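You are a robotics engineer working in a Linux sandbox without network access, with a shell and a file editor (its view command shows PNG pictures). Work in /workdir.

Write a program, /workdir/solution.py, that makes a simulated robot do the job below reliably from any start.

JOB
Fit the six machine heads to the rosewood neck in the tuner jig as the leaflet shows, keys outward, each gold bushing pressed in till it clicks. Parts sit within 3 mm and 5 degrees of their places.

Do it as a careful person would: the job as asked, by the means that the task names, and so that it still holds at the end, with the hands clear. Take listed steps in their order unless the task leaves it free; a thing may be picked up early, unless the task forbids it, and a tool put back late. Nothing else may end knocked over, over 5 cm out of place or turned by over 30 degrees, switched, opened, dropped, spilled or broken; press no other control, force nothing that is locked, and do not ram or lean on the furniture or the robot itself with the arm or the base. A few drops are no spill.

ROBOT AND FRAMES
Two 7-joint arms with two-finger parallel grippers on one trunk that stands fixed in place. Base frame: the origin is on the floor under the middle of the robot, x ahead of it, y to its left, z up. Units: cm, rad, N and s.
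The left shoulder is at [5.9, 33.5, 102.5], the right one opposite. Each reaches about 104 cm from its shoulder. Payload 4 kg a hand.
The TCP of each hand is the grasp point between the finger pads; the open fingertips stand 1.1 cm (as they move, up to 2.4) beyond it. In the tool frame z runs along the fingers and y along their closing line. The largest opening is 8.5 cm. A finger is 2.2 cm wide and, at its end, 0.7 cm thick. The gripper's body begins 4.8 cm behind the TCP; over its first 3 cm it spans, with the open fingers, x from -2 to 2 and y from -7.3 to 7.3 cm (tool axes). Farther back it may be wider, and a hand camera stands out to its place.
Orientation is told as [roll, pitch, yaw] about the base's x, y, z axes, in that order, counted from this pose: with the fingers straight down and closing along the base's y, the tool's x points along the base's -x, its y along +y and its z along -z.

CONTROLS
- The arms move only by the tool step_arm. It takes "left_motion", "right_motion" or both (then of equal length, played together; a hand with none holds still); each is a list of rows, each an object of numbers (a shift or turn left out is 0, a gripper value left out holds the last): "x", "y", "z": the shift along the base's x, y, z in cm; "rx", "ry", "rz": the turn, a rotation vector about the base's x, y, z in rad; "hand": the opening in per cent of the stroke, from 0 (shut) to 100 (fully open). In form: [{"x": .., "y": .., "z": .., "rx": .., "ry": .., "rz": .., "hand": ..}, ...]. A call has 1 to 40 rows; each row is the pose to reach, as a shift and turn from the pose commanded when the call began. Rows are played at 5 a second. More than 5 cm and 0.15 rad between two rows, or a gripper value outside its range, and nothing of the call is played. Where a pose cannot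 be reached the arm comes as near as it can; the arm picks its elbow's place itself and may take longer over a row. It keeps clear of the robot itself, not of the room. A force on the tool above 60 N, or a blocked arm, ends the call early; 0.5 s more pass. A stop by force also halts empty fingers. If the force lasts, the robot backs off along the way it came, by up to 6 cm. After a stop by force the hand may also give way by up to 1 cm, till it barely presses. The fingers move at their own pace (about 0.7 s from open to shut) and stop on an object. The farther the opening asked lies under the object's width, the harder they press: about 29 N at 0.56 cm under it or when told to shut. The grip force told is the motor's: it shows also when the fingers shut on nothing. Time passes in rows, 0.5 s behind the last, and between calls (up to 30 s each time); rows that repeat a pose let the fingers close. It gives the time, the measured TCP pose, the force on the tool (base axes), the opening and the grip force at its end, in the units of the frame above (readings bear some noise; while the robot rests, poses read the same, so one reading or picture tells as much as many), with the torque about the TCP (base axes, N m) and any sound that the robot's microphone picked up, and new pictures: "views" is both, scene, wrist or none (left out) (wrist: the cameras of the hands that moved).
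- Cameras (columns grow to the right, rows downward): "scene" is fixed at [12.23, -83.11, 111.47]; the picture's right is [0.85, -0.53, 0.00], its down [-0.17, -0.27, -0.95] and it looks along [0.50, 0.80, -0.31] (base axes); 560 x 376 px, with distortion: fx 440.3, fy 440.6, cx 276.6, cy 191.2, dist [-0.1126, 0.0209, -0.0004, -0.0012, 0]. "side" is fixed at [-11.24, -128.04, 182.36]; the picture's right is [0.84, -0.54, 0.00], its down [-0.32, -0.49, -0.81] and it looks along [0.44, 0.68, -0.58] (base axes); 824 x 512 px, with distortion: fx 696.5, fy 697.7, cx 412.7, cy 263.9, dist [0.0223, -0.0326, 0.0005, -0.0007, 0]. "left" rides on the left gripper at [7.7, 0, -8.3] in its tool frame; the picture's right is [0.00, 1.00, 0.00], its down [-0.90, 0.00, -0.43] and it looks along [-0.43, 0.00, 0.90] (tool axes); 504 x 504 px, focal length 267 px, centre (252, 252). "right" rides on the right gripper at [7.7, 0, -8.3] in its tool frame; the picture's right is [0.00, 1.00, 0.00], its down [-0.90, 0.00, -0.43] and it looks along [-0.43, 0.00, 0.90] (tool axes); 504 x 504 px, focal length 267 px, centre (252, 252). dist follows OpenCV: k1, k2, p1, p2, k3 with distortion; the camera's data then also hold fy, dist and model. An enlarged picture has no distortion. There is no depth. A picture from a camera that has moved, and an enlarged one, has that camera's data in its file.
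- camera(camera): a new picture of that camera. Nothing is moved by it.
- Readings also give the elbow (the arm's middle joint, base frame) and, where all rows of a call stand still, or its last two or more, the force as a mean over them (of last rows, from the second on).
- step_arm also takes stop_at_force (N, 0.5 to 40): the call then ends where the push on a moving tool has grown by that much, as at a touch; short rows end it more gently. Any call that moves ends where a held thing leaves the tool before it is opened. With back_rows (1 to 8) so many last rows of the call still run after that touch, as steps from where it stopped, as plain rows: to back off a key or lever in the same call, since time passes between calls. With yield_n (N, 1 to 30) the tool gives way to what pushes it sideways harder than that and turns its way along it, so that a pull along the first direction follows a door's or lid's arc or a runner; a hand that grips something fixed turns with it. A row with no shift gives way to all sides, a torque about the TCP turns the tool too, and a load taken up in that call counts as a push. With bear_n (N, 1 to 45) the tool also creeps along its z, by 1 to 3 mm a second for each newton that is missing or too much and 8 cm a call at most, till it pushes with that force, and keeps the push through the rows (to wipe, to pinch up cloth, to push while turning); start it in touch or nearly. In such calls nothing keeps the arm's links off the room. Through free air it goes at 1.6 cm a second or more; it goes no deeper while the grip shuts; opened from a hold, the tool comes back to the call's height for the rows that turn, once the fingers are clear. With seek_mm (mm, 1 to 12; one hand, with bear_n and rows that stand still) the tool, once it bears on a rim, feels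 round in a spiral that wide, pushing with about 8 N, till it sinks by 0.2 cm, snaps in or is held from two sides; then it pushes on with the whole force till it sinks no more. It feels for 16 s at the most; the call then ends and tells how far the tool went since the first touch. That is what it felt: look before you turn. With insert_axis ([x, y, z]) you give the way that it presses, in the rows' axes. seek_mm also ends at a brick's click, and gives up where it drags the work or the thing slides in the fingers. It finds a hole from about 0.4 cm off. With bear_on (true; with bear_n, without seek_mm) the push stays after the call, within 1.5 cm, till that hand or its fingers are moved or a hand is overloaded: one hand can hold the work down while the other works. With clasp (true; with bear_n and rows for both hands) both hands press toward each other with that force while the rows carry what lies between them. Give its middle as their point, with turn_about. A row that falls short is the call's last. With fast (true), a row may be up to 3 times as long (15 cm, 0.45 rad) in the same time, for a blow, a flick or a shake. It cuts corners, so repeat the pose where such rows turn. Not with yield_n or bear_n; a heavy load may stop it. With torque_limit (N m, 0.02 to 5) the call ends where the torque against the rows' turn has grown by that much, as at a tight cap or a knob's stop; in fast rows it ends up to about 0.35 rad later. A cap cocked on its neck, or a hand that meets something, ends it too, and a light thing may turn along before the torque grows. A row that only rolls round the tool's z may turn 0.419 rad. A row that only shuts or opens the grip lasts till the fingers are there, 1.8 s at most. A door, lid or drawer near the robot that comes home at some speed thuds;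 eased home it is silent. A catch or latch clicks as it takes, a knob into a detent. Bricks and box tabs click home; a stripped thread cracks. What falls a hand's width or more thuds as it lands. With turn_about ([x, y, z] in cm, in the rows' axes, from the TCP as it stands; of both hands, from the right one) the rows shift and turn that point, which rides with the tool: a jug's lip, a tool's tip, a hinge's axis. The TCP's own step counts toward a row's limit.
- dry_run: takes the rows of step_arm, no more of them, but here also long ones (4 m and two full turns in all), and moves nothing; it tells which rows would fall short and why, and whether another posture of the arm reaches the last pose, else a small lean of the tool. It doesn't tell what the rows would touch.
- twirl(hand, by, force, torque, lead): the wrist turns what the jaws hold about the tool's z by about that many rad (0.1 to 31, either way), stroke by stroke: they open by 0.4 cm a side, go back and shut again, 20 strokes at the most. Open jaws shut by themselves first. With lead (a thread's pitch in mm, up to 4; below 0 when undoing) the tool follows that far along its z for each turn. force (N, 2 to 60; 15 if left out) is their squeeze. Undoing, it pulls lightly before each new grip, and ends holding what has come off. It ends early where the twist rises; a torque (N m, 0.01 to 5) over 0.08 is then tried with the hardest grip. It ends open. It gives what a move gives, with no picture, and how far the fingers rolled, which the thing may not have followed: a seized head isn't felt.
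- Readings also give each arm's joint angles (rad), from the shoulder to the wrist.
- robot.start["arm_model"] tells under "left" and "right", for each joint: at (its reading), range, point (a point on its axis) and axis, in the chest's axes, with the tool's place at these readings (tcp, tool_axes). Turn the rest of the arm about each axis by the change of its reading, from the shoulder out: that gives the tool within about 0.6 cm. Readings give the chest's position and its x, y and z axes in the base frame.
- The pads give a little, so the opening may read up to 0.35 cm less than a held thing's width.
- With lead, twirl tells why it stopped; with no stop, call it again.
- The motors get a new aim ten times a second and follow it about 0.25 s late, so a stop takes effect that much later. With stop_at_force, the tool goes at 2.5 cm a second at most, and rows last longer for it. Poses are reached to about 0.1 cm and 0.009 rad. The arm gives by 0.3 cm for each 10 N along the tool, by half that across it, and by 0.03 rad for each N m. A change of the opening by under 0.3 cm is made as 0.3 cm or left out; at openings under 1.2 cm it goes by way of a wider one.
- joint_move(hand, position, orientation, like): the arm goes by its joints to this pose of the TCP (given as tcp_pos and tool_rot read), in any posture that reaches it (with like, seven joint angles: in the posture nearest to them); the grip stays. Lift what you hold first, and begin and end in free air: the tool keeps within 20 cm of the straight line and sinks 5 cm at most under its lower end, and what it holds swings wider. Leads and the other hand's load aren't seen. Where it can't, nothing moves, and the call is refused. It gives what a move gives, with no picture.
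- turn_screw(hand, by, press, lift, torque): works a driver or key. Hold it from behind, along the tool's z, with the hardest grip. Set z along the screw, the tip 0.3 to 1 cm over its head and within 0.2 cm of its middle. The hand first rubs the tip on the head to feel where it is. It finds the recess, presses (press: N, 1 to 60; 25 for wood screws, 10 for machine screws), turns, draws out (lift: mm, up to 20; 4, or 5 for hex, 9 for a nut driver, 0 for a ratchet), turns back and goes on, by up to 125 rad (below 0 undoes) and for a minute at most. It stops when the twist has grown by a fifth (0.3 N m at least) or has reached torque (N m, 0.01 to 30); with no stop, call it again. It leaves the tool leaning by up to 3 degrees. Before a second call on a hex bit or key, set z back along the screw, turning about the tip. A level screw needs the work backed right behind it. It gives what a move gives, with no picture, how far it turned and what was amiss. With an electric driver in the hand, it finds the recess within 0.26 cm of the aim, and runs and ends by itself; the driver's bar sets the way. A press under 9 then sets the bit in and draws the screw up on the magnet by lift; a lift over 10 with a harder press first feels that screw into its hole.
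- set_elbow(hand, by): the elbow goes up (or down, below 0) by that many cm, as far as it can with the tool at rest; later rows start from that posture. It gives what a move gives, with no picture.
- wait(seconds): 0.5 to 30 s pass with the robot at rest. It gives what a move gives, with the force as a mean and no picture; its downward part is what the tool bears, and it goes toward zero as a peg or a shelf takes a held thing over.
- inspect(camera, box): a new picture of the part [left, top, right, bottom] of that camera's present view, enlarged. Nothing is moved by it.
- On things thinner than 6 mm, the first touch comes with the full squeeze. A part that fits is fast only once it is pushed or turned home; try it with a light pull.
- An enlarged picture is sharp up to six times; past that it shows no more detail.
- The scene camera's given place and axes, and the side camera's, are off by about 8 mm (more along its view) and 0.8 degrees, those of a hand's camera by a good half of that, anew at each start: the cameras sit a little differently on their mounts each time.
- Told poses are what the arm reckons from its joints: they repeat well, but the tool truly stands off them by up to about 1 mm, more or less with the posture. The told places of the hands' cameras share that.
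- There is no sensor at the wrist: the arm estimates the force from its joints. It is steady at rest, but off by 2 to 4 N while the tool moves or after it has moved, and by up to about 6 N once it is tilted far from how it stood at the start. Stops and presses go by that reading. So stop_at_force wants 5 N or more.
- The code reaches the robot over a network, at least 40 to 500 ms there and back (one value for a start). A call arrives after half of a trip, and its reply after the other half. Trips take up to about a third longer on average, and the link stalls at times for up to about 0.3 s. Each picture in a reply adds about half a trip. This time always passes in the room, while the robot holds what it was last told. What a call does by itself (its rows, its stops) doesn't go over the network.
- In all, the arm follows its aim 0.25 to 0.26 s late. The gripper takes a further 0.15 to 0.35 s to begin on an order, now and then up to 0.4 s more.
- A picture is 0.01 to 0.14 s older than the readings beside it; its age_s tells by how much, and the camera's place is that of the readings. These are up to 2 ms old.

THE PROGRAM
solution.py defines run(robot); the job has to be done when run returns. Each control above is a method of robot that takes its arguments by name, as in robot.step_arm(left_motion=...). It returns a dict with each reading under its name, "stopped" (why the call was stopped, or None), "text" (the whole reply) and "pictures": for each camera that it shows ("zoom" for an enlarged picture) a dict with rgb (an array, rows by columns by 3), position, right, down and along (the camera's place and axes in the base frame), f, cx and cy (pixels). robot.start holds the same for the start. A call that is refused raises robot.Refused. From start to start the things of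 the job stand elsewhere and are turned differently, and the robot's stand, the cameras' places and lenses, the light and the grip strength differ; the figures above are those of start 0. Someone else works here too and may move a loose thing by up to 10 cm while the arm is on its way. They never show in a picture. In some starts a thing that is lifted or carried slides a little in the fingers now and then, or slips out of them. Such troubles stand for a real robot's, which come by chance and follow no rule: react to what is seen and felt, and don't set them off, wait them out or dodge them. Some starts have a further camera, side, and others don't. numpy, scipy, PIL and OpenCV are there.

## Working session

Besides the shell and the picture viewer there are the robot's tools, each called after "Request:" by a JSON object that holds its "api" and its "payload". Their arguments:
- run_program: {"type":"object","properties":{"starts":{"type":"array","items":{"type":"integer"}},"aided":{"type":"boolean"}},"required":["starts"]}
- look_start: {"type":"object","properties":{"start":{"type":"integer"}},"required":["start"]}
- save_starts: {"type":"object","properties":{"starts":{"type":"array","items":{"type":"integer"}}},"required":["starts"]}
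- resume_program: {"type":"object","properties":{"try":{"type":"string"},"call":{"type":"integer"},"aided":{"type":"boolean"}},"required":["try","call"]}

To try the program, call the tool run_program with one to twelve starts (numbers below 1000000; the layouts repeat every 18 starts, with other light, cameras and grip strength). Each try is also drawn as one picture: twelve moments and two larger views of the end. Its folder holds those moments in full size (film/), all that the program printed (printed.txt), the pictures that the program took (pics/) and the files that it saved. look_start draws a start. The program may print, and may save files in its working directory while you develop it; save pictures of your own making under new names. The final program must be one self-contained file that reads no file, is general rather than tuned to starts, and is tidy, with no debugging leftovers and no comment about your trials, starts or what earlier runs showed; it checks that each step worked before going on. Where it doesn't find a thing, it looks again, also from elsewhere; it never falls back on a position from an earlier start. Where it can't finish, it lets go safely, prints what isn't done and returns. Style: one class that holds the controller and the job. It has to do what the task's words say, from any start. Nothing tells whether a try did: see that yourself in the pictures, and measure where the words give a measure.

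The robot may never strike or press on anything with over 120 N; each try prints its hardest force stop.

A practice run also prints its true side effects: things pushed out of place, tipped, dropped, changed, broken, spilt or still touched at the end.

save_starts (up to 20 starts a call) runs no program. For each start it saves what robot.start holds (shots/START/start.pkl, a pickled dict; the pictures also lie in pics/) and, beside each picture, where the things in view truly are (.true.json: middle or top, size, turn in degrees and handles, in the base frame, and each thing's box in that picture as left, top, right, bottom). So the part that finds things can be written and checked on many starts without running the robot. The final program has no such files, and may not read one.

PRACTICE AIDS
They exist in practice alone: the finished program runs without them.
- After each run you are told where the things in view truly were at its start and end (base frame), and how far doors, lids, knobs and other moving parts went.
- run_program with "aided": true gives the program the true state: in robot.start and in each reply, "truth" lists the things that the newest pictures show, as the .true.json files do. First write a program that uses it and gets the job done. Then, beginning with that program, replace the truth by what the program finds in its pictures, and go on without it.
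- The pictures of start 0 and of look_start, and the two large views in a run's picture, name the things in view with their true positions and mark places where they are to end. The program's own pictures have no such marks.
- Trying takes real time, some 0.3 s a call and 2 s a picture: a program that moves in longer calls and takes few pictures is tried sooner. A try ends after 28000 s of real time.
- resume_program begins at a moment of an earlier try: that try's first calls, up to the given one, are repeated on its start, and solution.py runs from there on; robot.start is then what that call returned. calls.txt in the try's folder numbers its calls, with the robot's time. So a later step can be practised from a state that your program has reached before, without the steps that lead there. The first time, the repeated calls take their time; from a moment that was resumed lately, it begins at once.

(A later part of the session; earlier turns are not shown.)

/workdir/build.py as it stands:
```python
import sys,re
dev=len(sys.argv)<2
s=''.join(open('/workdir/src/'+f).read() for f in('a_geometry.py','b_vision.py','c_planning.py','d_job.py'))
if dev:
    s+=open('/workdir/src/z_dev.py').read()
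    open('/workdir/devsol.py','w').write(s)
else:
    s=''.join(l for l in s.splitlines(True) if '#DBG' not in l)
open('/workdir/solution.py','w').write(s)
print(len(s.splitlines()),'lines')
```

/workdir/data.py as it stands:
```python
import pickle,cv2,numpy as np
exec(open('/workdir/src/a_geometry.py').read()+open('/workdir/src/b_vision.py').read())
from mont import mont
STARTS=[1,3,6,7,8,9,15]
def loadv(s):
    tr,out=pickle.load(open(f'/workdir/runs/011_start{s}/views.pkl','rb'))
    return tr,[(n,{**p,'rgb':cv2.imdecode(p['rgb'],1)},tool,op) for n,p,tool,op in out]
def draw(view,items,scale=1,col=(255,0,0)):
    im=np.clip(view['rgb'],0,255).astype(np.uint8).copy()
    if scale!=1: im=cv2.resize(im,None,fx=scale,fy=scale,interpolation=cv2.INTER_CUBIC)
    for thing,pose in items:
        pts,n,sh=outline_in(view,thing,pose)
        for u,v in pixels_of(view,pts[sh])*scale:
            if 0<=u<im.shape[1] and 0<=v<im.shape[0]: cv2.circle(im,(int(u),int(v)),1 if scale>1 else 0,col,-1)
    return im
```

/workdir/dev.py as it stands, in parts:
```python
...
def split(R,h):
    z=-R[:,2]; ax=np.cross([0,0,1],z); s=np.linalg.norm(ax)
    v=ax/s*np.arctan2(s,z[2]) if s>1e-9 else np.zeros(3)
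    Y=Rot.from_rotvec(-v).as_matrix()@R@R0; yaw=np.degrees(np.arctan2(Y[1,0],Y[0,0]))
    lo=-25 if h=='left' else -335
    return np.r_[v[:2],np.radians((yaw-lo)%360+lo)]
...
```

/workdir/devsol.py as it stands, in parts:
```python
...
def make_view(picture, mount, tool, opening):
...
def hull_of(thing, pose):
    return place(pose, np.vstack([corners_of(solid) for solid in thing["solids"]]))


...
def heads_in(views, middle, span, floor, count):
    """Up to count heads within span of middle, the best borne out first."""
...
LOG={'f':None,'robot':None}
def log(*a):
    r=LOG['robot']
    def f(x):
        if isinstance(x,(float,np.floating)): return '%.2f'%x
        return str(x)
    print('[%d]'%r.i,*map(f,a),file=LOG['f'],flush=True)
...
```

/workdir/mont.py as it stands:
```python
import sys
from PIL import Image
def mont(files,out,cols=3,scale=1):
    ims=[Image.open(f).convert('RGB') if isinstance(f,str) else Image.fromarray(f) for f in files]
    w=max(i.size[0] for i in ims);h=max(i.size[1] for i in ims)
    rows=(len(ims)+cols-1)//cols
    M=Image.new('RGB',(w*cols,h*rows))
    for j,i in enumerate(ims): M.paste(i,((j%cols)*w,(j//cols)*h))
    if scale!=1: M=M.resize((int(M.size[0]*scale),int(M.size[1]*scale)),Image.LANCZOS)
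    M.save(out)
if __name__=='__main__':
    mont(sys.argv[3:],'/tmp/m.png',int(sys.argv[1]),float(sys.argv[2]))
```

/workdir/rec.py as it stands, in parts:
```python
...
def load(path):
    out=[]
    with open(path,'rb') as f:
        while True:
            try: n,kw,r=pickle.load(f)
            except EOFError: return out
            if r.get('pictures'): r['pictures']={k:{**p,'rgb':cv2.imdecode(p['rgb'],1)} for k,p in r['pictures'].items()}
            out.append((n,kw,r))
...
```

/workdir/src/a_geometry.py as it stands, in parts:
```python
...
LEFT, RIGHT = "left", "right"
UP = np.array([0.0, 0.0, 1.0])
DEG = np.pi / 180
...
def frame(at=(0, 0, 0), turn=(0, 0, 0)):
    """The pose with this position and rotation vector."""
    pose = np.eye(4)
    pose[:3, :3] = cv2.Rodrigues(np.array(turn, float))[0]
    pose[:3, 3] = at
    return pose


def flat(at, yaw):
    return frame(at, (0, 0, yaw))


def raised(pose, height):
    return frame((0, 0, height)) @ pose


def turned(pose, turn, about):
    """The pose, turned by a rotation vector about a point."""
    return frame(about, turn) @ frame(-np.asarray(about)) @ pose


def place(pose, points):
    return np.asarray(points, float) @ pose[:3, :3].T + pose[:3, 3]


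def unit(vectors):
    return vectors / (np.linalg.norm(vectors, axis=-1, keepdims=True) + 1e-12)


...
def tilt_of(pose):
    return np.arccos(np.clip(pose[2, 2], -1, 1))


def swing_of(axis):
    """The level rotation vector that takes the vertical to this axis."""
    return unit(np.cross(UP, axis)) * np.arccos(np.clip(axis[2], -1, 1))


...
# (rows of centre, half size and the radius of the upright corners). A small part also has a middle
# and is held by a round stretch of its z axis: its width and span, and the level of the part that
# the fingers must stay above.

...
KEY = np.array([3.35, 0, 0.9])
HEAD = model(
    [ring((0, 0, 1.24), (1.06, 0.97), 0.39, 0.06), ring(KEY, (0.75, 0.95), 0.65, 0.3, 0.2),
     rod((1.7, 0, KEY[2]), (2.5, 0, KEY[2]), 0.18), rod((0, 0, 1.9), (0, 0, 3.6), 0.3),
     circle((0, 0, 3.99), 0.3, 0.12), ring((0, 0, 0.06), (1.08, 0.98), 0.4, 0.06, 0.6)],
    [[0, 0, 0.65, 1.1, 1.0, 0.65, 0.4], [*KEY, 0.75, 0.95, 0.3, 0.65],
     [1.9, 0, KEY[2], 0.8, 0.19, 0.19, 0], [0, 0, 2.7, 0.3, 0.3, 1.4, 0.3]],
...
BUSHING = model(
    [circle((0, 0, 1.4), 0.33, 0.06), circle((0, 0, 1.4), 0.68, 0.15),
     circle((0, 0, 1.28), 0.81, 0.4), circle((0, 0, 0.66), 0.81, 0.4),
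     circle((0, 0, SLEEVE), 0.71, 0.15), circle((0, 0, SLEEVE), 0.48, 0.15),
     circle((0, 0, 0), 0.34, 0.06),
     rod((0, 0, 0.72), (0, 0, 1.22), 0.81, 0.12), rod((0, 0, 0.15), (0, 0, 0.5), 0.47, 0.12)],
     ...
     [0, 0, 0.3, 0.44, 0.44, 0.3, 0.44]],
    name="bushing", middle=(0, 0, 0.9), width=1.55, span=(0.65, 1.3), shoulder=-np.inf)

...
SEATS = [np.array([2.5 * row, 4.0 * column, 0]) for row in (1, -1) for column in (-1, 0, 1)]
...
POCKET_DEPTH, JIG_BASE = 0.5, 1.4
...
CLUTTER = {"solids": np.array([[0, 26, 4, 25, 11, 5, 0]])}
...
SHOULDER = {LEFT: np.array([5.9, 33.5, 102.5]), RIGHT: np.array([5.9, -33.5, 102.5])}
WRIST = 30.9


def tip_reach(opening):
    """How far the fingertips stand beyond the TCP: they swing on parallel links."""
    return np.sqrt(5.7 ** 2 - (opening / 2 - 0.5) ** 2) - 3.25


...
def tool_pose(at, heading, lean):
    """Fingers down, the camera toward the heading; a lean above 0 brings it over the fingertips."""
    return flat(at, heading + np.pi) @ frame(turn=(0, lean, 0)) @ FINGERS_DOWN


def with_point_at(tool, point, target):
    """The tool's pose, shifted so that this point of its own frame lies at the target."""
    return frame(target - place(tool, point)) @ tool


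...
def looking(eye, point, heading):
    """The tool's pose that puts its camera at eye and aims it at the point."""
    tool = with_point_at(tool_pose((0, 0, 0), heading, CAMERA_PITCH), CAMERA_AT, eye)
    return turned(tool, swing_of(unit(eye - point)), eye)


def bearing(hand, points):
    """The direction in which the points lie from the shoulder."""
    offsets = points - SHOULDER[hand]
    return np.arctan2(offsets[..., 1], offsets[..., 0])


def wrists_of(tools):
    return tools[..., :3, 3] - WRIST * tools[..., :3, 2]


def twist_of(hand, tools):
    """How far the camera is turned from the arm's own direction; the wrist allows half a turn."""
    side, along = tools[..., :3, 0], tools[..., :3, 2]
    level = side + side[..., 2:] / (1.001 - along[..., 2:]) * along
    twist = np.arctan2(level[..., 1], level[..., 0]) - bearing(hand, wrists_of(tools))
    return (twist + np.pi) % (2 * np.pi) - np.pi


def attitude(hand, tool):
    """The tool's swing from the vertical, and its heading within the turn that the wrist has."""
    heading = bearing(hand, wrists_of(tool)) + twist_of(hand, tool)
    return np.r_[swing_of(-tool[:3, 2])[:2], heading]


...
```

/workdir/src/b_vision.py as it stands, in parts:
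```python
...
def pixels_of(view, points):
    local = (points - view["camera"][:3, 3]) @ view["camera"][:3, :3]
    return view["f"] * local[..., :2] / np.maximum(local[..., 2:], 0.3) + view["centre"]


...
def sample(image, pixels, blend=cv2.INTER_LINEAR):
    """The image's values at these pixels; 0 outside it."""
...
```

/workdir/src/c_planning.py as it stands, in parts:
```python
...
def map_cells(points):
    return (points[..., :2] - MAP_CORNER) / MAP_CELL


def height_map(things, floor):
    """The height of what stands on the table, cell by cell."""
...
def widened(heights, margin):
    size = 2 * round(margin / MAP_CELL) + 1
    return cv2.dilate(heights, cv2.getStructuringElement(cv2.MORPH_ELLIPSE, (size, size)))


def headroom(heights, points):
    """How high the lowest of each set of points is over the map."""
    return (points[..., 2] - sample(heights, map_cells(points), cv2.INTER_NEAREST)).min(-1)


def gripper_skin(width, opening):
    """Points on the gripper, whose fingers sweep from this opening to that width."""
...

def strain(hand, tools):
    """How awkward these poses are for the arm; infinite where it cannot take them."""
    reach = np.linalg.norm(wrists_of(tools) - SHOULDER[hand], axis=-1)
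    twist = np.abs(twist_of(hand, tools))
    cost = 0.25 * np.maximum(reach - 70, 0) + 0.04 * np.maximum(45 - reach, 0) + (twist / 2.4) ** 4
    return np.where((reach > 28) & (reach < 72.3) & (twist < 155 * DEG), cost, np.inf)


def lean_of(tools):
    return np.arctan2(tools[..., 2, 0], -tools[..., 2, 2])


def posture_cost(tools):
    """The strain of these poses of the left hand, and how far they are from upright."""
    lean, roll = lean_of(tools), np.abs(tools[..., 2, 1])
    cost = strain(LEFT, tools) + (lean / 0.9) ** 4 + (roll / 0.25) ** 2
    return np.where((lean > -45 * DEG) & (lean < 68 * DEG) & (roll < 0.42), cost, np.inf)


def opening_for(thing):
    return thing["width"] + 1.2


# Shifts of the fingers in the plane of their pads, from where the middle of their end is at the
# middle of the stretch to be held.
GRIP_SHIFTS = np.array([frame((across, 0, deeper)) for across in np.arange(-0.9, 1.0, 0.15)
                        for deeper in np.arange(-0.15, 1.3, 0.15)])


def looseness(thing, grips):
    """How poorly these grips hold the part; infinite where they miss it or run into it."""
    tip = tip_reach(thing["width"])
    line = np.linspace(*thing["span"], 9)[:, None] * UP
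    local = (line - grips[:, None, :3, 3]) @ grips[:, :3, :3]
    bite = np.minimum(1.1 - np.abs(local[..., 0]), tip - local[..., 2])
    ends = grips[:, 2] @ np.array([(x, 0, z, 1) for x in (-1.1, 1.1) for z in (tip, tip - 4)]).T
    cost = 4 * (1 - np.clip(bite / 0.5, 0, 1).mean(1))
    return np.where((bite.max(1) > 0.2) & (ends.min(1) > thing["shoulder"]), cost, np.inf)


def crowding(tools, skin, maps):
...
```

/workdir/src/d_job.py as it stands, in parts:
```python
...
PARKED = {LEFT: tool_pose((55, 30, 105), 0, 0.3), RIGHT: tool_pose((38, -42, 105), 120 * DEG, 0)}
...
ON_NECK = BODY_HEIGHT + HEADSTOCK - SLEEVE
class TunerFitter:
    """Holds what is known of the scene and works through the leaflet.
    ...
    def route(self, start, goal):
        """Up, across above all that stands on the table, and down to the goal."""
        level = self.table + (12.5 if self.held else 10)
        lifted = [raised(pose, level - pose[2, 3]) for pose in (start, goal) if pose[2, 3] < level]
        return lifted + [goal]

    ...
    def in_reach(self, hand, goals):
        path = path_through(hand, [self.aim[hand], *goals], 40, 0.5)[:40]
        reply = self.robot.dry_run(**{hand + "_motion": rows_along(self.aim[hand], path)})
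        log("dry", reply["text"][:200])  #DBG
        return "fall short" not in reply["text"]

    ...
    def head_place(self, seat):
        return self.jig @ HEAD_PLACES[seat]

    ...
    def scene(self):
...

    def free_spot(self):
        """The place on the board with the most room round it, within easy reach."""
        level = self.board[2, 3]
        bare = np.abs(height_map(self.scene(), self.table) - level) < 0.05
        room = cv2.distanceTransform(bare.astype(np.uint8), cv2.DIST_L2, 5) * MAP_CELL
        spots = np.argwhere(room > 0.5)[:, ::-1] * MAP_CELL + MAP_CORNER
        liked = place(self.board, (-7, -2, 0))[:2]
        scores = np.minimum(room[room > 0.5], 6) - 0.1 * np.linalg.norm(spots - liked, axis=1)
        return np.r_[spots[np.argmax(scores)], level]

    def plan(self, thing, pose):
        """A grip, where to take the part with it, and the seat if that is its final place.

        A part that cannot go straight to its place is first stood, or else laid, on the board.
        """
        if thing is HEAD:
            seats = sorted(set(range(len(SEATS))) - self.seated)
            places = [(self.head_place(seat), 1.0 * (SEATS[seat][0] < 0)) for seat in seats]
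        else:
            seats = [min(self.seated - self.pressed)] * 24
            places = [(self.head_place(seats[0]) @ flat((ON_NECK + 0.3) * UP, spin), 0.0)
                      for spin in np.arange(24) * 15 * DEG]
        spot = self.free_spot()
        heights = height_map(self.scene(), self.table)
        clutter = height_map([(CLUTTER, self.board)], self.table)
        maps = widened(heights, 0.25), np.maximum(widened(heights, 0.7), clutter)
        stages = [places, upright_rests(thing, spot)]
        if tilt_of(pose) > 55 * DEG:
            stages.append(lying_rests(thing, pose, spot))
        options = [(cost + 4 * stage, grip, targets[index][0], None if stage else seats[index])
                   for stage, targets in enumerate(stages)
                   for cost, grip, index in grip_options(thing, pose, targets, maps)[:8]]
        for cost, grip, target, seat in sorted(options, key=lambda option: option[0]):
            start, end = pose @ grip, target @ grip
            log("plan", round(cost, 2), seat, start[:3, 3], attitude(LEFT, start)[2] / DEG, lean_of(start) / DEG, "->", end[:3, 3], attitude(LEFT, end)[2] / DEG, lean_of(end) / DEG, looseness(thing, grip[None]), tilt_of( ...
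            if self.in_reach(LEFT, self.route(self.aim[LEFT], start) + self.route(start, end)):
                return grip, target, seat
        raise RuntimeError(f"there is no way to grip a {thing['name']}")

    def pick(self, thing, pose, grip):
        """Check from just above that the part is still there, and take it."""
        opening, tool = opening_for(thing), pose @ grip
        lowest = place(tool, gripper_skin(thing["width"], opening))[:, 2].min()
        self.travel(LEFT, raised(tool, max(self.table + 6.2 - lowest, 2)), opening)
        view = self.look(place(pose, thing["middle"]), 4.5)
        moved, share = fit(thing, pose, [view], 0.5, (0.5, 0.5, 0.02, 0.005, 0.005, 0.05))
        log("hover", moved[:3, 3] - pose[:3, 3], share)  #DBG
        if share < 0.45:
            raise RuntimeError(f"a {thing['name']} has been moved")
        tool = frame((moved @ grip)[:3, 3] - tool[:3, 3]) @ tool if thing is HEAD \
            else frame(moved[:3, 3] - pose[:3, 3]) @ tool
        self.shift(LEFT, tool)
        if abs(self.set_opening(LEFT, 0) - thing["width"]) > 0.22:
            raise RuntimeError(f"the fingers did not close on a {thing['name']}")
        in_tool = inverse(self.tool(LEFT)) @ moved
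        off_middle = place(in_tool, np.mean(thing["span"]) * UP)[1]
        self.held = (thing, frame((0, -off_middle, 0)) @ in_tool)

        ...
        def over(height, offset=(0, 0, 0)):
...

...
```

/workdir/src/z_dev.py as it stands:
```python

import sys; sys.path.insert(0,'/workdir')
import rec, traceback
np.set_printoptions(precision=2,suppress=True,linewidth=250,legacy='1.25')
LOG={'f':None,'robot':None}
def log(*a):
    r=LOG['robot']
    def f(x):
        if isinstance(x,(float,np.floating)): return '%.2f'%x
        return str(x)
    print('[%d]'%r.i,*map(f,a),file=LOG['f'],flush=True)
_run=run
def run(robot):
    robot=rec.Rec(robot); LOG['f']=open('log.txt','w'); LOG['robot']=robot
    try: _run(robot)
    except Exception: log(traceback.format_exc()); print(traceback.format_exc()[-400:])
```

View /tmp/m.png

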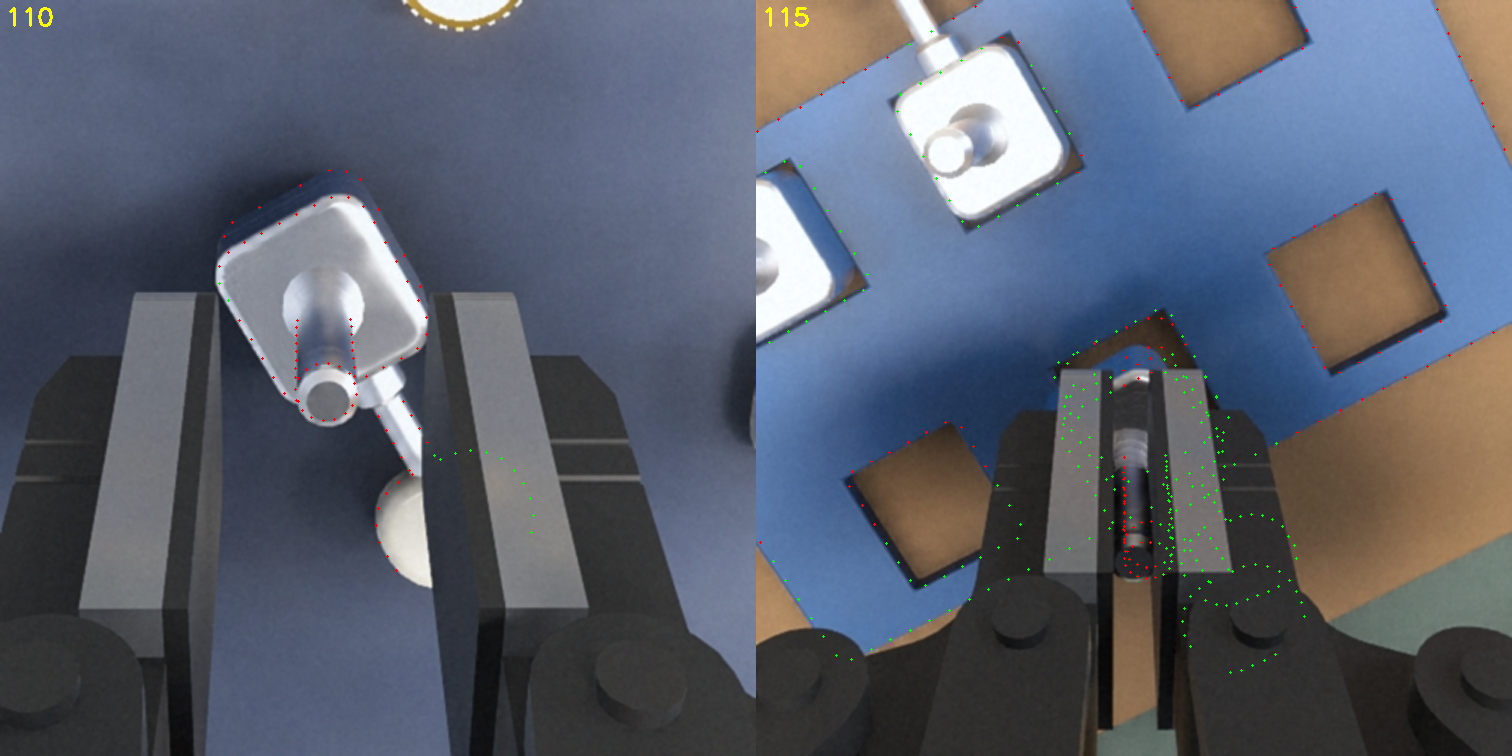

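```bash
cd /workdir && cp -r src src_v1 && python3 - <<'E'
import re
a=open('src/a_geometry.py').read()
a=a.replace('''# and is held by a round stretch of its z axis: its width and span, and the level of the part that
# the fingers must stay above.''','''# and is held by a round stretch of its z axis: its width and span, and the level of the part that
# the fingers must stay above (its shoulder).''')
a=a.replace('width=1.55, span=(0.65, 1.3)','width=1.55, span=(0.65, 1.35)')
a=a.replace('''WRIST = 30.9
''','''UPPER_ARM, FOREARM, WRIST = 42.0, 31.4, 30.9
''')
a=a.replace('''def twist_of(hand, tools):''','''def bend_of(hand, tools):
    """How far the tool points down from the forearm; where that passes 0, the wrist flips over."""
    arm = wrists_of(tools) - SHOULDER[hand]
    reach = np.linalg.norm(arm, axis=-1)
    fold = (FOREARM ** 2 + reach ** 2 - UPPER_ARM ** 2) / (2 * FOREARM * reach)
    forearm = np.arccos(np.clip(fold, -1, 1)) - np.arcsin(arm[..., 2] / reach)
    outward = np.sum(unit(arm * (1, 1, 0)) * tools[..., :3, 2], axis=-1)
    return np.arctan2(-tools[..., 2, 2], outward) - forearm


def twist_of(hand, tools):''')
open('src/a_geometry.py','w').write(a)

c=open('src/c_planning.py').read()
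i=c.index('def strain(')
c=c[:i]+'''def strain(hand, tools):
    """How awkward these poses are for the arm; infinite where it cannot take them."""
    reach = np.linalg.norm(wrists_of(tools) - SHOULDER[hand], axis=-1)
    twist = np.abs(twist_of(hand, tools))
    cost = (0.25 * np.maximum(reach - 70, 0) + 0.04 * np.maximum(45 - reach, 0) + (twist / 2.4) ** 4
            + 4 * np.clip(1 - bend_of(hand, tools) / 0.6, 0, 1.1) ** 2)
    return np.where((reach > 28) & (reach < 72.3) & (twist < 150 * DEG), cost, np.inf)


def lean_of(tools):
    return np.arctan2(tools[..., 2, 0], -tools[..., 2, 2])


def posture_cost(tools):
    """The strain of these poses of the left hand, and how far they are from upright."""
    lean, roll = lean_of(tools), np.abs(tools[..., 2, 1])
    cost = strain(LEFT, tools) + ((lean - 0.2) / 0.9) ** 4 + (roll / 0.25) ** 2
    return np.where((lean > -50 * DEG) & (lean < 68 * DEG) & (roll < 0.42), cost, np.inf)


def opening_for(thing):
    return thing["width"] + 1.2


# Shifts of the fingers in the plane of their pads, from where the middle of their end is at the
# middle of the stretch to be held.
GRIP_SHIFTS = np.array([frame((across, 0, deeper)) for across in np.arange(-0.9, 1.0, 0.15)
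                        for deeper in np.arange(-0.1, 1.15, 0.1)])


def looseness(thing, grips):
    """How poorly these grips hold the part; infinite where they miss it or run into it."""
    tip = tip_reach(thing["width"])
    line = np.linspace(*thing["span"], 9)[:, None] * UP
    local = (line - grips[:, None, :3, 3]) @ grips[:, :3, :3]
    bite = np.minimum(1.1 - np.abs(local[..., 0]), tip - local[..., 2])
    ends = grips[:, 2] @ np.array([(x, 0, z, 1) for x in (-1.1, 1.1) for z in (tip, tip - 4)]).T
    cost = 4 * (1 - np.clip(bite / 0.5, 0, 1).mean(1))
    return np.where((bite.max(1) > 0.2) & (ends.min(1) > thing["shoulder"]), cost, np.inf)


def crowding(tools, skin, maps):
    """How near the gripper comes to the things around; infinite where it would touch them."""
    points = skin @ tools[:, :3, :3].transpose(0, 2, 1) + tools[:, None, :3, 3]
    tight, loose = (headroom(heights, points) for heights in maps)
    cost = 4 * np.maximum(0.3 - tight, 0) + np.clip(0.1 - loose, 0, 1)
    return np.where(tight > 0.08, cost, np.inf)


def basic_grips(thing):
    """The tool's poses in the part's frame, and what each costs.

    A head is best held so that the fingers do not hide its key from the camera.
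    """
    middle, tip = np.mean(thing["span"]) * UP, tip_reach(thing["width"]) * UP
    headings = np.arange(0, 360, 15) * DEG if thing is HEAD else [0.0]
    grips = np.array([with_point_at(tool_pose((0, 0, 0), heading, lean), tip, middle)
                      for heading in headings for lean in np.arange(-165, 180, 7.5) * DEG])
    key = np.einsum("nij,ni->nj", grips[:, :3, :3], KEY - grips[:, :3, 3])
    return grips, 3.0 * (thing is HEAD) * ((key[:, 0] < 0) & (np.abs(key[:, 1]) < 2.7))


def grip_options(thing, pose, targets, maps):
    """Ways to take the part from its pose to one of the (pose, cost) targets, the best first.

    Each is a cost, the part's pose (a bushing's with any spin), the grip and the target's index.
    """
    spins = [0.0] if thing is HEAD else np.arange(0, 360, 10) * DEG
    starts = np.array([pose @ flat((0, 0, 0), spin) for spin in spins])
    ends = np.array([target for target, _ in targets])
    grips, grip_costs = basic_grips(thing)
    start_costs = posture_cost(starts[:, None] @ grips) + grip_costs
    end_costs = (posture_cost(ends[:, None] @ grips) + np.array([[cost] for _, cost in targets])
                 + ((lean_of(ends[:, None] @ grips) - 0.3) / 0.9) ** 2)
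    skin = gripper_skin(thing["width"], opening_for(thing))

    def easiest(poses, costs, shifted):
        """For each shift of the grip, the least cost among these poses and which one has it."""
        totals = np.full((len(poses), len(shifted)), np.inf)
        for index in np.argsort(costs)[:60]:
            if costs[index] < totals.min() + 0.3:
                totals[index] = costs[index] + crowding(poses[index] @ shifted, skin, maps)
        return totals.min(0), totals.argmin(0)

    bounds, options = start_costs.min(0) + end_costs.min(0), []
    for grip in np.argsort(bounds):
        if bounds[grip] >= min([option[0] for option in options], default=np.inf) + 1:
            break
        shifted = grips[grip] @ GRIP_SHIFTS
        shifted = shifted[np.isfinite(looseness(thing, shifted))]
        if len(shifted):
            taking, start = easiest(starts, start_costs[:, grip], shifted)
            leaving, end = easiest(ends, end_costs[:, grip], shifted)
            totals = looseness(thing, shifted) + taking + leaving
            best = np.argmin(totals)
            options.append((totals[best], starts[start[best]], shifted[best], end[best]))
    return sorted((each for each in options if each[0] < np.inf), key=lambda each: each[0])


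def resting(thing, attitude_pose, spot):
    """The part in this attitude with its middle over the spot, just touching its level."""
    pose = with_point_at(attitude_pose, thing["middle"], spot)
    return raised(pose, spot[2] - hull_of(thing, pose)[:, 2].min())


def rests(thing, attitude_pose, spot, cost_of):
    """The (pose, cost) of the part at the spot in this attitude at any yaw, set down or let drop."""
    turns = [flat(spot, yaw) @ attitude_pose for yaw in np.arange(0, 360, 20) * DEG]
    return [(raised(resting(thing, turn, spot), drop), cost_of(turn) + 4 * drop)
            for turn in turns for drop in (0, 0.25)]


def upright_rests(thing, spot, place_pose):
    """Ways to stand the part at the spot; a head is best left turned as in its place."""
    return rests(thing, np.eye(4), spot,
                 lambda turn: (thing is HEAD) * (1 - turn[:3, 0] @ place_pose[:3, 0]))


def lying_rests(thing, pose, spot):
    """Ways to lay the part at the spot; it is best left lying across the arm's direction."""
    tilt, outward = tilt_of(pose), flat(spot, bearing(LEFT, spot))[:3, 0]
    if thing is BUSHING:
        turns = [frame(turn=(0, side * aim * DEG, 0)) for aim in (90, 105) for side in (1, -1)]
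    else:
        axis = unit(swing_of(unit(pose[:3, 2] + (1e-3, 0, 0))))
        turns = [frame(turn=axis * (min(tilt, 105 * DEG) - tilt)) @ pose]
    return [rest for attitude_pose in turns for rest in rests(
        thing, attitude_pose, spot, lambda turn: 2 * abs(turn[:3, 2] @ outward) - 3 * min(turn[2, 2], 0))]


def viewpoints(point, offsets, twists=(0, -0.8, 0.8, -1.6, 1.6), height=19.0):
    """Easy poses for the left camera to see the point from, near these offsets from over it.

    The offsets count out along the arm's direction and to its left, the twists from it.
    """
    heading = bearing(LEFT, point)
    choices = list(itertools.product(range(-12, 20), twists))
    tools = np.array([[looking(place(flat(point, heading), (out - back, side, height)), point,
                               heading + twist) for out, side in offsets]
                      for back, twist in choices])
    return tools[np.argmin(strain(LEFT, tools).max(1) + np.square(choices) @ (0.04, 0.05))]


def overhead(point, height):
    """An easy pose for the left camera over the point, with the hand away from the right one."""
    return viewpoints(point, [(0, 0)], [-np.pi / 2 - bearing(LEFT, point)], height)[0]
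'''
open('src/c_planning.py','w').write(c)

d=open('src/d_job.py').read()
i=d.index('    def plan(self'); j=d.index('    def pick(self')
d=d[:i]+'''    def plan(self, thing, pose):
        """The part's pose, a grip, where to take it, and the seat if that is its final place.

        A part that cannot go straight to its place is first stood on the board, or else laid
        there, or else just moved there. Each such detour makes the next one less welcome.
        """
        if thing is HEAD:
            seats = sorted(set(range(len(SEATS))) - self.seated)
            places = [(self.head_place(seat), 1.0 * (SEATS[seat][0] < 0)) for seat in seats]
        else:
            seats = [min(self.seated - self.pressed)] * 24
            places = [(self.head_place(seats[0]) @ flat((ON_NECK + 0.3) * UP, spin), 0.0)
                      for spin in np.arange(24) * 15 * DEG]
        spot = self.free_spot()
        stages = [places, upright_rests(thing, spot, places[0][0])]
        if tilt_of(pose) > 55 * DEG:
            stages.append(lying_rests(thing, pose, spot))
        if tilt_of(pose) > 115 * DEG:
            stages.append(rests(thing, pose if thing is HEAD else frame(turn=(0, np.pi, 0)), spot,
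                                lambda turn: 0.0))
        heights = height_map(self.scene(), self.table)
        clutter = height_map([(CLUTTER, self.board)], self.table)
        maps = widened(heights, 0.25), np.maximum(widened(heights, 0.7), clutter)
        best = (np.inf, None)
        for stage, targets in enumerate(stages):
            detour = 4 * stage * (1 + self.detours)
            options = grip_options(thing, pose, targets, maps) if detour < best[0] else []
            for cost, start, grip, index in options:
                target = targets[index][0]
                log("option", stage, round(cost, 2), (start @ grip)[:3, 3], attitude(LEFT, start @ grip)[2] / DEG, lean_of(start @ grip) / DEG, "->", (target @ grip)[:3, 3], attitude(LEFT, target @ grip)[2] / DEG, lean_of(target @ grip) / DEG, looseness(thing, grip[None]), tilt_of(target) / DEG, targets[index][1])  #DBG
                if cost + detour >= best[0]:
                    break
                if self.in_reach(LEFT, self.route(self.aim[LEFT], start @ grip)
                                 + self.route(start @ grip, target @ grip)):
                    best = (cost + detour, (start, grip, target, None if stage else seats[index]))
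                    break
        if best[1] is None:
            raise RuntimeError(f"there is no way to grip a {thing['name']}")
        return best[1]

'''+d[j:]
d=d.replace('(-7, -2, 0)','(-3, -2, 0)')
open('src/d_job.py','w').write(d)
E
python3 build.py
cat > t8.py <<'E'
exec(open('/workdir/devsol.py').read())
import pickle,time
from data import loadv
res=pickle.load(open('/tmp/cal.pkl','rb'))
class R: i=0
LOG['robot']=R; LOG['f']=open('/dev/null','w')
def desc(t): return '%4d/%3d'%(attitude(LEFT,t)[2]/DEG,lean_of(t)/DEG)
def settle(J,thing,target):
    if tilt_of(target)<1 or thing is HEAD or tilt_of(target)>2.5: return resting(thing,target,J.free_spot())
    return resting(thing,turned(target,-unit(swing_of(target[:3,2]))*(tilt_of(target)-np.pi/2),target[:3,3]),J.free_spot())
if __name__=='__main__':
  for s in map(int,sys.argv[1:]):
    tr,o=loadv(s); mount,jig,neck,board=res[s]
    sv=[make_view(p,mount,tool,op) for n,p,tool,op in o if n in('survey',)]
    J=TunerFitter.__new__(TunerFitter); J.jig=jig; J.neck=neck; J.board=board; J.table=jig[2,3]-JIG_BASE; J.seated=set(); J.pressed=set(); J.held=None; J.aim={LEFT:PARKED[LEFT]}; J.in_reach=lambda *a:True; J.detours=0
    J.loose=sorted([(HEAD,p) for p,_ in heads_in(sv,(67,board[1,3]-3),(20,17),J.table,6)],key=lambda e:tilt_of(e[1])>.26)
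    for t in sorted(tr,key=lambda t:t.get('tilt',0)):
        if t['name']=='gold bushing': J.loose.append((BUSHING,frame(t['centre'],(t['tilt']*DEG,0,0))@frame((0,0,-.7))))
    print('start',s)
    for k in range(22):
        if not J.loose: break
        thing,pose=J.loose.pop(0); t0=time.time()
        if thing is BUSHING: J.neck=raised(jig,1.3); J.seated=set(range(6))
        print(' ',thing['name'][:1],round(tilt_of(pose)/DEG),end=' ')
        try: pose,grip,target,seat=J.plan(thing,pose)
        except RuntimeError as e: print(e); continue
        print(desc(pose@grip),'>',desc(target@grip),'L%.1f'%looseness(thing,grip[None])[0],seat,'%.0fs'%(time.time()-t0),end=' |' if k%3<2 else '\n')
        if seat is None: J.loose.insert(0,(thing,settle(J,thing,target))); J.detours+=1; continue
        J.detours=0
        if thing is HEAD: J.seated.add(seat)
        else: J.pressed.add(seat)
    print()
E
ls /tmp/cal.pkl && python3 t8.py 1 3 6 7 9
```

```text
1452 lines
/tmp/cal.pkl
start 1
  m 0    5/ 14 >    0/ 14 L0.6 2 0s |  m 0   80/ 22 >  -60/ 22 L0.6 1 0s |  m 1  -71/ 29 >  -75/ 29 L0.6 0 0s
  m 1  -15/  7 >  -60/  7 L0.5 5 0s |  m 46  -45/ -8 >  -90/ 37 L0.8 3 0s |  m 24  -45/ -6 >  -80/-22 L0.6 None 0s
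  m 0  -80/ 14 >  -60/ 14 L0.6 4 0s |  b 0   49/ 22 >  -30/ 22 L1.2 0 1s |  b 0  -10/ 14 >  -30/ 14 L0.8 1 1s
  b 0  -20/ 14 >  -30/ 14 L0.8 2 1s |  b 0   49/ 14 >  -30/ 14 L0.8 3 1s |  b 0  -10/ 14 >  -30/ 14 L1.2 4 1s
  b 0  -20/ 22 >  -45/ 22 L1.2 5 1s |
start 3
  m 1   49/ 23 >  -15/ 22 L0.6 2 0s |  m 2  -78/ 29 >    0/ 29 L0.6 1 0s |  m 1  -67/ 29 >  -60/ 29 L0.6 0 0s
  m 1   88/ 23 >  -90/ 22 L0.6 5 0s |  m 1   92/ 31 >  -90/ 29 L0.6 4 0s |  m 1   35/-22 > -165/-22 L0.6 3 0s
  b 0   19/ 29 >  -30/ 29 L1.3 0 0s |  b 0  -40/ 22 >  -30/ 22 L1.2 1 0s |  b 0  -20/ 14 >  -30/ 14 L0.8 2 1s
  b 0  -10/ 22 >  -30/ 22 L1.2 3 0s |  b 0    0/ 14 >  -30/ 14 L0.8 4 1s |  b 180   20/ 29 >   40/ 30 L2.9 None 1s
  b 180   59/ 67 > -100/ -7 L2.7 None 1s |  b 90 -100/ 67 >   89/-22 L3.6 5 0s |
start 6
  m 1  -70/ 21 >  -74/ 22 L0.6 2 0s |  m 1  -70/ 21 >  -74/ 22 L0.6 1 0s |  m 0  -62/ 22 >  -59/ 22 L0.6 0 0s
  m 1  -52/  6 >  -59/  7 L0.5 5 0s |  m 1  102/-14 > -164/-14 L0.6 4 0s |  m 88   14/  5 >   74/  5 L1.0 None 0s
  m 88 -105/-35 >   49/ 52 L2.3 None 0s |  m 0 -100/ 14 >  -59/ 14 L0.6 3 0s |  b 0   40/ 22 >  -29/ 22 L1.2 0 1s
  b 0   39/ 14 >  -29/ 14 L0.8 1 1s |  b 0   29/ 14 >  -29/ 14 L0.8 2 1s |  b 0  -10/ 14 >  -29/ 14 L0.8 3 1s
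  b 0  -10/ 14 >  -29/ 14 L1.2 4 1s |  b 90  -90/  0 > -100/  0 L0.0 None 1s |  b 90   80/ 60 > -134/-29 L3.7 5 0s

start 7
  m 1  -21/  7 >  -14/  7 L0.5 2 1s |  m 1  -63/ 23 >  -74/ 22 L0.6 0 1s |  m 1  -26/  7 >  -29/  7 L0.5 1 1s
  m 1   71/  7 > -104/  7 L0.5 4 1s |  m 1  -22/  8 >  -59/  7 L0.5 3 1s |  m 84 there is no way to grip a machine head
  b 0  -70/ 14 >  -29/ 14 L0.8 0 1s |  b 0  -10/ 14 >  -14/ 14 L0.8 1 1s |  b 0    0/  7 >  -14/  7 L0.8 2 1s
  b 0    0/  7 >  -29/  7 L1.2 3 1s |  b 0    0/ 14 >  -29/ 14 L0.8 4 1s |  b 0  -50/ 14 >  -14/ 14 L0.8 5 1s

start 9
  m 0   34/ 22 >  -74/ 22 L0.6 2 0s |  m 1  -69/ 21 >  -74/ 22 L0.6 1 0s |  m 1  -54/ 21 >  -59/ 22 L0.6 0 1s
  m 2   71/  9 >  -74/  7 L0.5 5 1s |  m 1  -74/ 21 >  -59/ 22 L0.6 3 0s |  m 1  -37/-16 >   90/-14 L0.6 4 0s
  b 0  -70/ 22 >  -29/ 22 L1.2 0 1s |  b 0  -10/ 14 >  -29/ 14 L0.8 1 1s |  b 0  -30/ 14 >  -29/ 14 L0.8 2 1s
  b 0  -50/ 14 >  -29/ 14 L0.8 3 1s |  b 0  -10/ 14 >  -29/ 14 L1.2 4 1s |  b 180  -89/ 60 >  -99/-14 L3.1 None 2s
  b 90 -100/ 67 > -134/-22 L3.6 5 1s |
```

```bash
cd /workdir && python3 - <<'E'
d=open('src/d_job.py').read()
d=d.replace('''            seats = [min(self.seated - self.pressed)] * 24
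            places = [(self.head_place(seats[0]) @ flat((ON_NECK + 0.3) * UP, spin), 0.0)
                      for spin in np.arange(24) * 15 * DEG]
''','''            seat = min(self.seated - self.pressed)
            places = [(self.head_place(seat) @ flat((ON_NECK + lift) * UP, spin * DEG), lift)
                      for lift in (0.4, 0.8, 1.2) for spin in range(0, 360, 15)]
            seats = [seat] * len(places)
''')
open('src/d_job.py','w').write(d)
c=open('src/c_planning.py').read()
c=c.replace('(bite.max(1) > 0.2)','(bite.max(1) > 0.28)')
open('src/c_planning.py','w').write(c)
E
python3 build.py; python3 t8.py 3 6 9 | grep -o "b 90[^|]*\|b 180[^|]*\|start.*\|m 88[^|]*"
cat > t9.py <<'E'
exec(open('/workdir/t8.py').read().split("if __name__")[0])
from data import draw
from mont import mont
s=7
tr,o=loadv(s); mount,jig,neck,board=res[s]
sv=[make_view(p,mount,tool,op) for n,p,tool,op in o if n in('survey',)]
H=heads_in(sv,(67,board[1,3]-3),(20,17),74,6)
for p,sh in H: print(p[:3,3],p[:3,2],p[:3,0],sh,hull_of(HEAD,p)[:,2].min())
print(board[:3,3],jig[:3,3],neck[:3,3]); print([(t['name'][:6],t['centre'],t.get('tilt')) for t in tr if t['name'][0] in 'mg'])
p=[p for p,_ in H if tilt_of(p)>1][0]
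ims=[]
for v in sv:
    u,w=pixels_of(v,p[:3,3]).astype(int)
    if 60<u<440 and 60<w<330: ims.append(cv2.resize(draw(v,[])[w-60:w+60,u-60:u+60],None,fx=4,fy=4,interpolation=cv2.INTER_CUBIC))
mont(ims[:3],'/tmp/m.png',3,1)
E
python3 t9.py
```

```text
1453 lines
start 3
b 180   20/ 29 >   40/ 30 L2.9 None 1s
b 180   59/ 67 > -100/ -7 L2.7 None 1s 
b 90   79/-37 >  -90/ 52 L1.7 5 1s 
start 6
m 88   14/  5 >   74/  5 L1.0 None 0s
m 88 -105/-35 >   49/ 52 L2.3 None 0s 
b 90  -90/-37 >  -89/ 52 L2.4 5 1s 
start 9
b 180  -89/ 60 > -100/-14 L2.6 None 2s
b 90   79/-37 >  -89/ 52 L2.4 5 1s 
[63.96 32.51 74.96] [ 0.   -0.01  1.  ] [ 0.99 -0.11 -0.  ] 0.89741623 74.94694371662881
[53.95 39.15 74.95] [-0.01  0.01  1.  ] [0.98 0.2  0.01] 0.88991255 74.92596118355742
[55.46 31.17 74.97] [-0.01 -0.01  1.  ] [1.   0.06 0.01] 0.8778364 74.95007067375474
[63.99 37.09 74.98] [ 0.01 -0.01  1.  ] [ 1.   -0.06 -0.01] 0.8754561 74.96464248546978
[56.44 24.14 75.02] [-0.01  0.    1.  ] [-0.79 -0.61 -0.01] 0.87073207 75.00189874660535
[68.26 21.17 75.37] [-0.09 -0.99 -0.09] [ 0.99 -0.08 -0.09] 0.6652643 74.01016186131797
[67.97 31.08 74.89] [72.84  6.71 75.34] [55.88  3.71 74.11]
[('machin', [55.6, 39.5, 76.9], 0), ('machin', [57.1, 31.3, 76.9], 0), ('machin', [55.4, 23.3, 76.9], 0), ('machin', [65.7, 37.0, 76.9], 0), ('machin', [65.6, 32.4, 76.9], 0), ('machin', [69.7, 18.8, 75.4], 78), ('gold b', [61.0, 18.8, 74.7], 0), ('gold b', [73.0, 25.2, 75.6], 0), ('gold b', [70.9, 28.8, 75.6], 0), ('gold b', [80.7, 37.0, 75.6], 0), ('gold b', [82.5, 30.4, 75.6], 0), ('gold b', [79.6, 22.3, 75.6], 0), ('grey t', [66.5, 55.6, 78.1], None)]
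```

View /tmp/m.png

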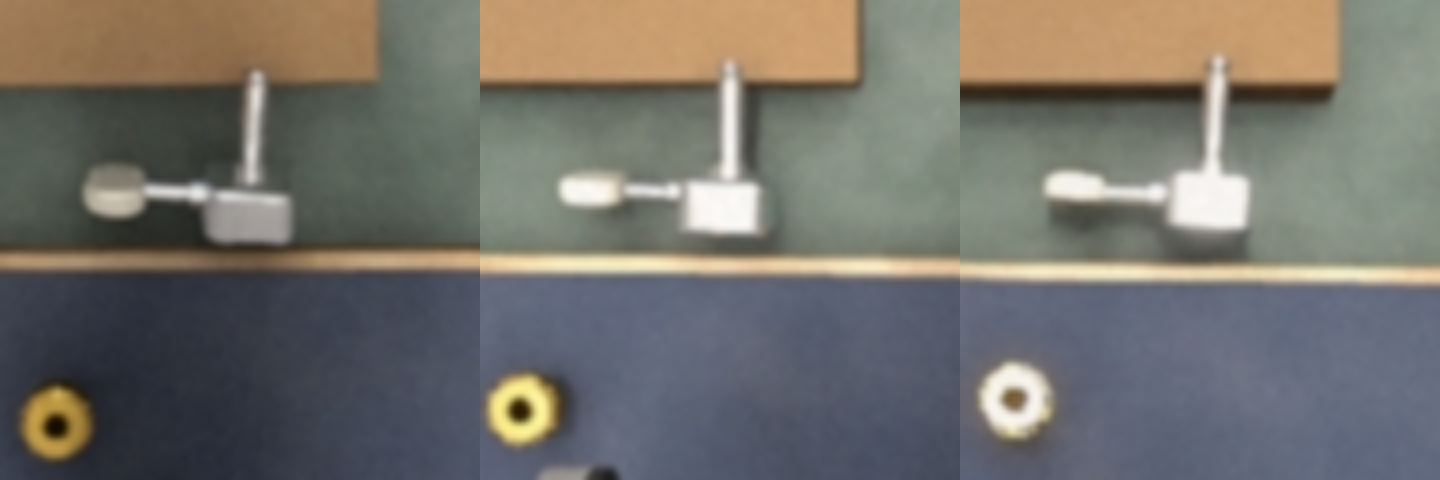

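```bash
cd /workdir && cat > t9.py <<'E'
exec(open('/workdir/t8.py').read().split("if __name__")[0])
s=7
tr,o=loadv(s); mount,jig,neck,board=res[s]
def job():
    J=TunerFitter.__new__(TunerFitter); J.jig=jig; J.neck=neck; J.board=board; J.table=jig[2,3]-JIG_BASE; J.seated=set(); J.pressed=set(); J.held=None; J.aim={LEFT:PARKED[LEFT]}; J.in_reach=lambda *a:True; J.detours=0; J.loose=[]
    return J
def chain(J,thing,pose):
    out=[]
    for k in range(6):
        try: pose,grip,target,seat=J.plan(thing,pose)
        except RuntimeError as e: return out+['FAIL']
        out.append(desc(pose@grip)+'>'+desc(target@grip)+' L%.1f'%looseness(thing,grip[None])[0])
        if seat is not None: return out
        pose=settle(J,thing,target); J.detours+=1
    return out+['LOOP']
if __name__=='__main__':
  for dz in (-0.15,0,0.15):
    J=job(); J.seated={0,1,2,3,4}
    print(chain(J,HEAD,frame((68.26,21.17,74.98+dz),(78*DEG,0,0))))
  rng=np.random.default_rng(0)
  for k in range(36):
    J=job(); thing=(HEAD,BUSHING)[k%2]
    if thing is BUSHING: J.neck=raised(jig,1.3); J.seated=set(range(6)); J.pressed=set(range(rng.integers(6)))
    else: J.seated=set(range(rng.integers(6)))
    hm=height_map(J.scene(),J.table)
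    att=flat((0,0,0),rng.uniform(0,6.3))@frame(turn=[(np.pi/2,0,0),(0,-np.pi/2,0),(2.1,0,0)][k//2%3] if thing is HEAD else [(np.pi/2,0,0),(np.pi,0,0)][k//2%2])
    while True:
        spot=np.array([rng.uniform(51,83),rng.uniform(-3,38),0]); p=resting(thing,att,spot); h=sample(hm,map_cells(hull_of(thing,p)),cv2.INTER_NEAREST)
        if np.ptp(h)<0.05: break
    p=raised(p,h.max())
    print(thing['name'][0],round(tilt_of(p)/DEG),p[:3,3].round(0),p[:3,2].round(1),chain(J,thing,p))
E
python3 t9.py
```

```text
[' -90/-25>  70/ 52 L2.6', ' -80/  7> -59/  7 L0.5']
[' -90/-25>  69/ 52 L2.3', ' -80/  7> -59/  7 L0.5']
[' -90/-25>  69/ 52 L1.4', ' -80/  7> -59/  7 L0.5']
m 90 [76. 33. 76.] [1.  0.1 0. ] ['   7/  7> -92/  7 L1.3', '  78/ 60>-104/-29 L3.4']
b 90 [75. 19. 75.] [-0.6  0.8  0. ] [' 128/-37>  30/ 52 L2.6']
m 90 [57. 31. 76.] [-0.4  0.9  0. ] [' -65/ 67>-179/-22 L1.7']
b 180 [61. 14. 75.] [-0.  0. -1.] ['  45/ 60>  79/-14 L2.6', '  79/ 60>  75/-29 L2.1']
m 120 [54. 26. 77.] [ 0.6 -0.6 -0.5] ['FAIL']
b 90 [61. 16. 75.] [-0.2  1.   0. ] [' -80/ 60>-149/-29 L1.1']
m 90 [77. 31. 76.] [-0.4 -0.9  0. ] ['  67/ 60> -90/-29 L2.5', ' -60/  7> -59/  7 L0.5']
b 180 [79. -1. 77.] [ 0. -0. -1.] ['FAIL']
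m 90 [66. 31. 76.] [-0.6 -0.8  0. ] ['  54/ 67>-120/-22 L1.7', '   0/  7> -59/  7 L0.5']
b 90 [52. 14. 75.] [ 1.  -0.1  0. ] ['  -6/-37> -74/ 52 L1.7']
m 120 [64. 28. 77.] [ 0.5 -0.7 -0.5] ['FAIL']
b 180 [68. 29. 76.] [ 0.  0. -1.] ['  59/ 67>  80/ -7 L2.7', '-100/-45> -74/ 45 L1.7']
m 90 [75. 36. 76.] [-1.   0.1  0. ] ['  -4/  7> -84/  7 L1.0', '  95/-22> -89/ 67 L1.7']
b 90 [74. 36. 76.] [ 0.7 -0.7  0. ] [' -48/  0>  79/  0 L2.4', '  80/-37> -74/ 52 L1.7']
m 90 [80. 37. 76.] [-1.  -0.1  0. ] ['   5/ 14>  85/ 14 L2.1', '  94/ 60>-164/-29 L3.4']
b 180 [56. 37. 76.] [-0. -0. -1.] ['  75/ 60>  79/-14 L2.6', '  79/ 60>  75/-29 L2.1']
m 120 [66. 37. 77.] [-0.8 -0.4 -0.5] ['FAIL']
b 90 [74. 23. 76.] [ 0.3 -1.   0. ] [' -73/-22> -89/ 67 L1.6']
m 90 [69. 36. 76.] [-1.   0.2  0. ] [' -10/  7> -90/  7 L1.0', ' -99/ 60>-104/-29 L3.4']
b 180 [62. 15. 75.] [ 0. -0. -1.] ['  43/ 60>  79/-14 L2.6', '-100/-45> -74/ 45 L1.7']
m 90 [54.  8. 77.] [0.9 0.4 0. ] ['-157/  0>  82/  0 L1.0', '  91/ 60>-164/-29 L3.4']
b 90 [69. 29. 76.] [-0.5  0.9  0. ] [' 121/-30> -89/ 59 L1.6']
m 120 [63. 29. 77.] [ 0.8  0.2 -0.5] ['FAIL']
b 180 [82. 12. 75.] [-0.  0. -1.] ['  -3/ 15>  40/ 15 L2.8', '  59/ 67>  80/ -7 L2.7', '-100/-45>  30/ 45 L1.7']
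m 90 [66. 34. 76.] [-0.6  0.8  0. ] [' 124/-30> -89/ 59 L1.7']
b 90 [77. -2. 76.] [ 0.3 -1.   0. ] ['FAIL']
m 90 [73.  9. 77.] [-0.9 -0.5  0. ] ['  28/  7> -91/  7 L1.0', ' -91/ 67>-179/-22 L1.7']
b 180 [79. -1. 77.] [-0.  0. -1.] ['FAIL']
m 120 [67. 35. 77.] [ 0.4  0.8 -0.5] ['FAIL']
b 90 [62.  8. 75.] [-1.  -0.2  0. ] ['   9/  0>  80/  0 L0.0', '-100/-45> -74/ 45 L1.7']
m 90 [57. 35. 76.] [-0.7 -0.7  0. ] ['  48/  0> -91/  0 L1.0', '-100/ 60>-104/-29 L3.4']
b 180 [72. 36. 76.] [-0. -0. -1.] ['  63/ 60>  79/-14 L2.6', '  79/ 60>  75/-29 L2.1']
m 90 [56. 23. 76.] [-0.  1.  0.] [' -89/ 60>-179/-29 L2.3']
b 90 [57. 13. 75.] [-1.   0.2  0. ] [' -12/  0>  80/  0 L0.0', '  80/ 60>  75/-29 L2.1']
m 120 [77. 37. 77.] [-0.3  0.8 -0.5] [' -67/ 67>  72/ 52 L3.4', '  72/ 67> -90/-37 L3.4', ' -60/  7> -59/  7 L0.5']
b 180 [61.  5. 75.] [-0.  0. -1.] ['  42/ 60>  79/-14 L2.6', '  79/ 60>  75/-29 L2.1']
```

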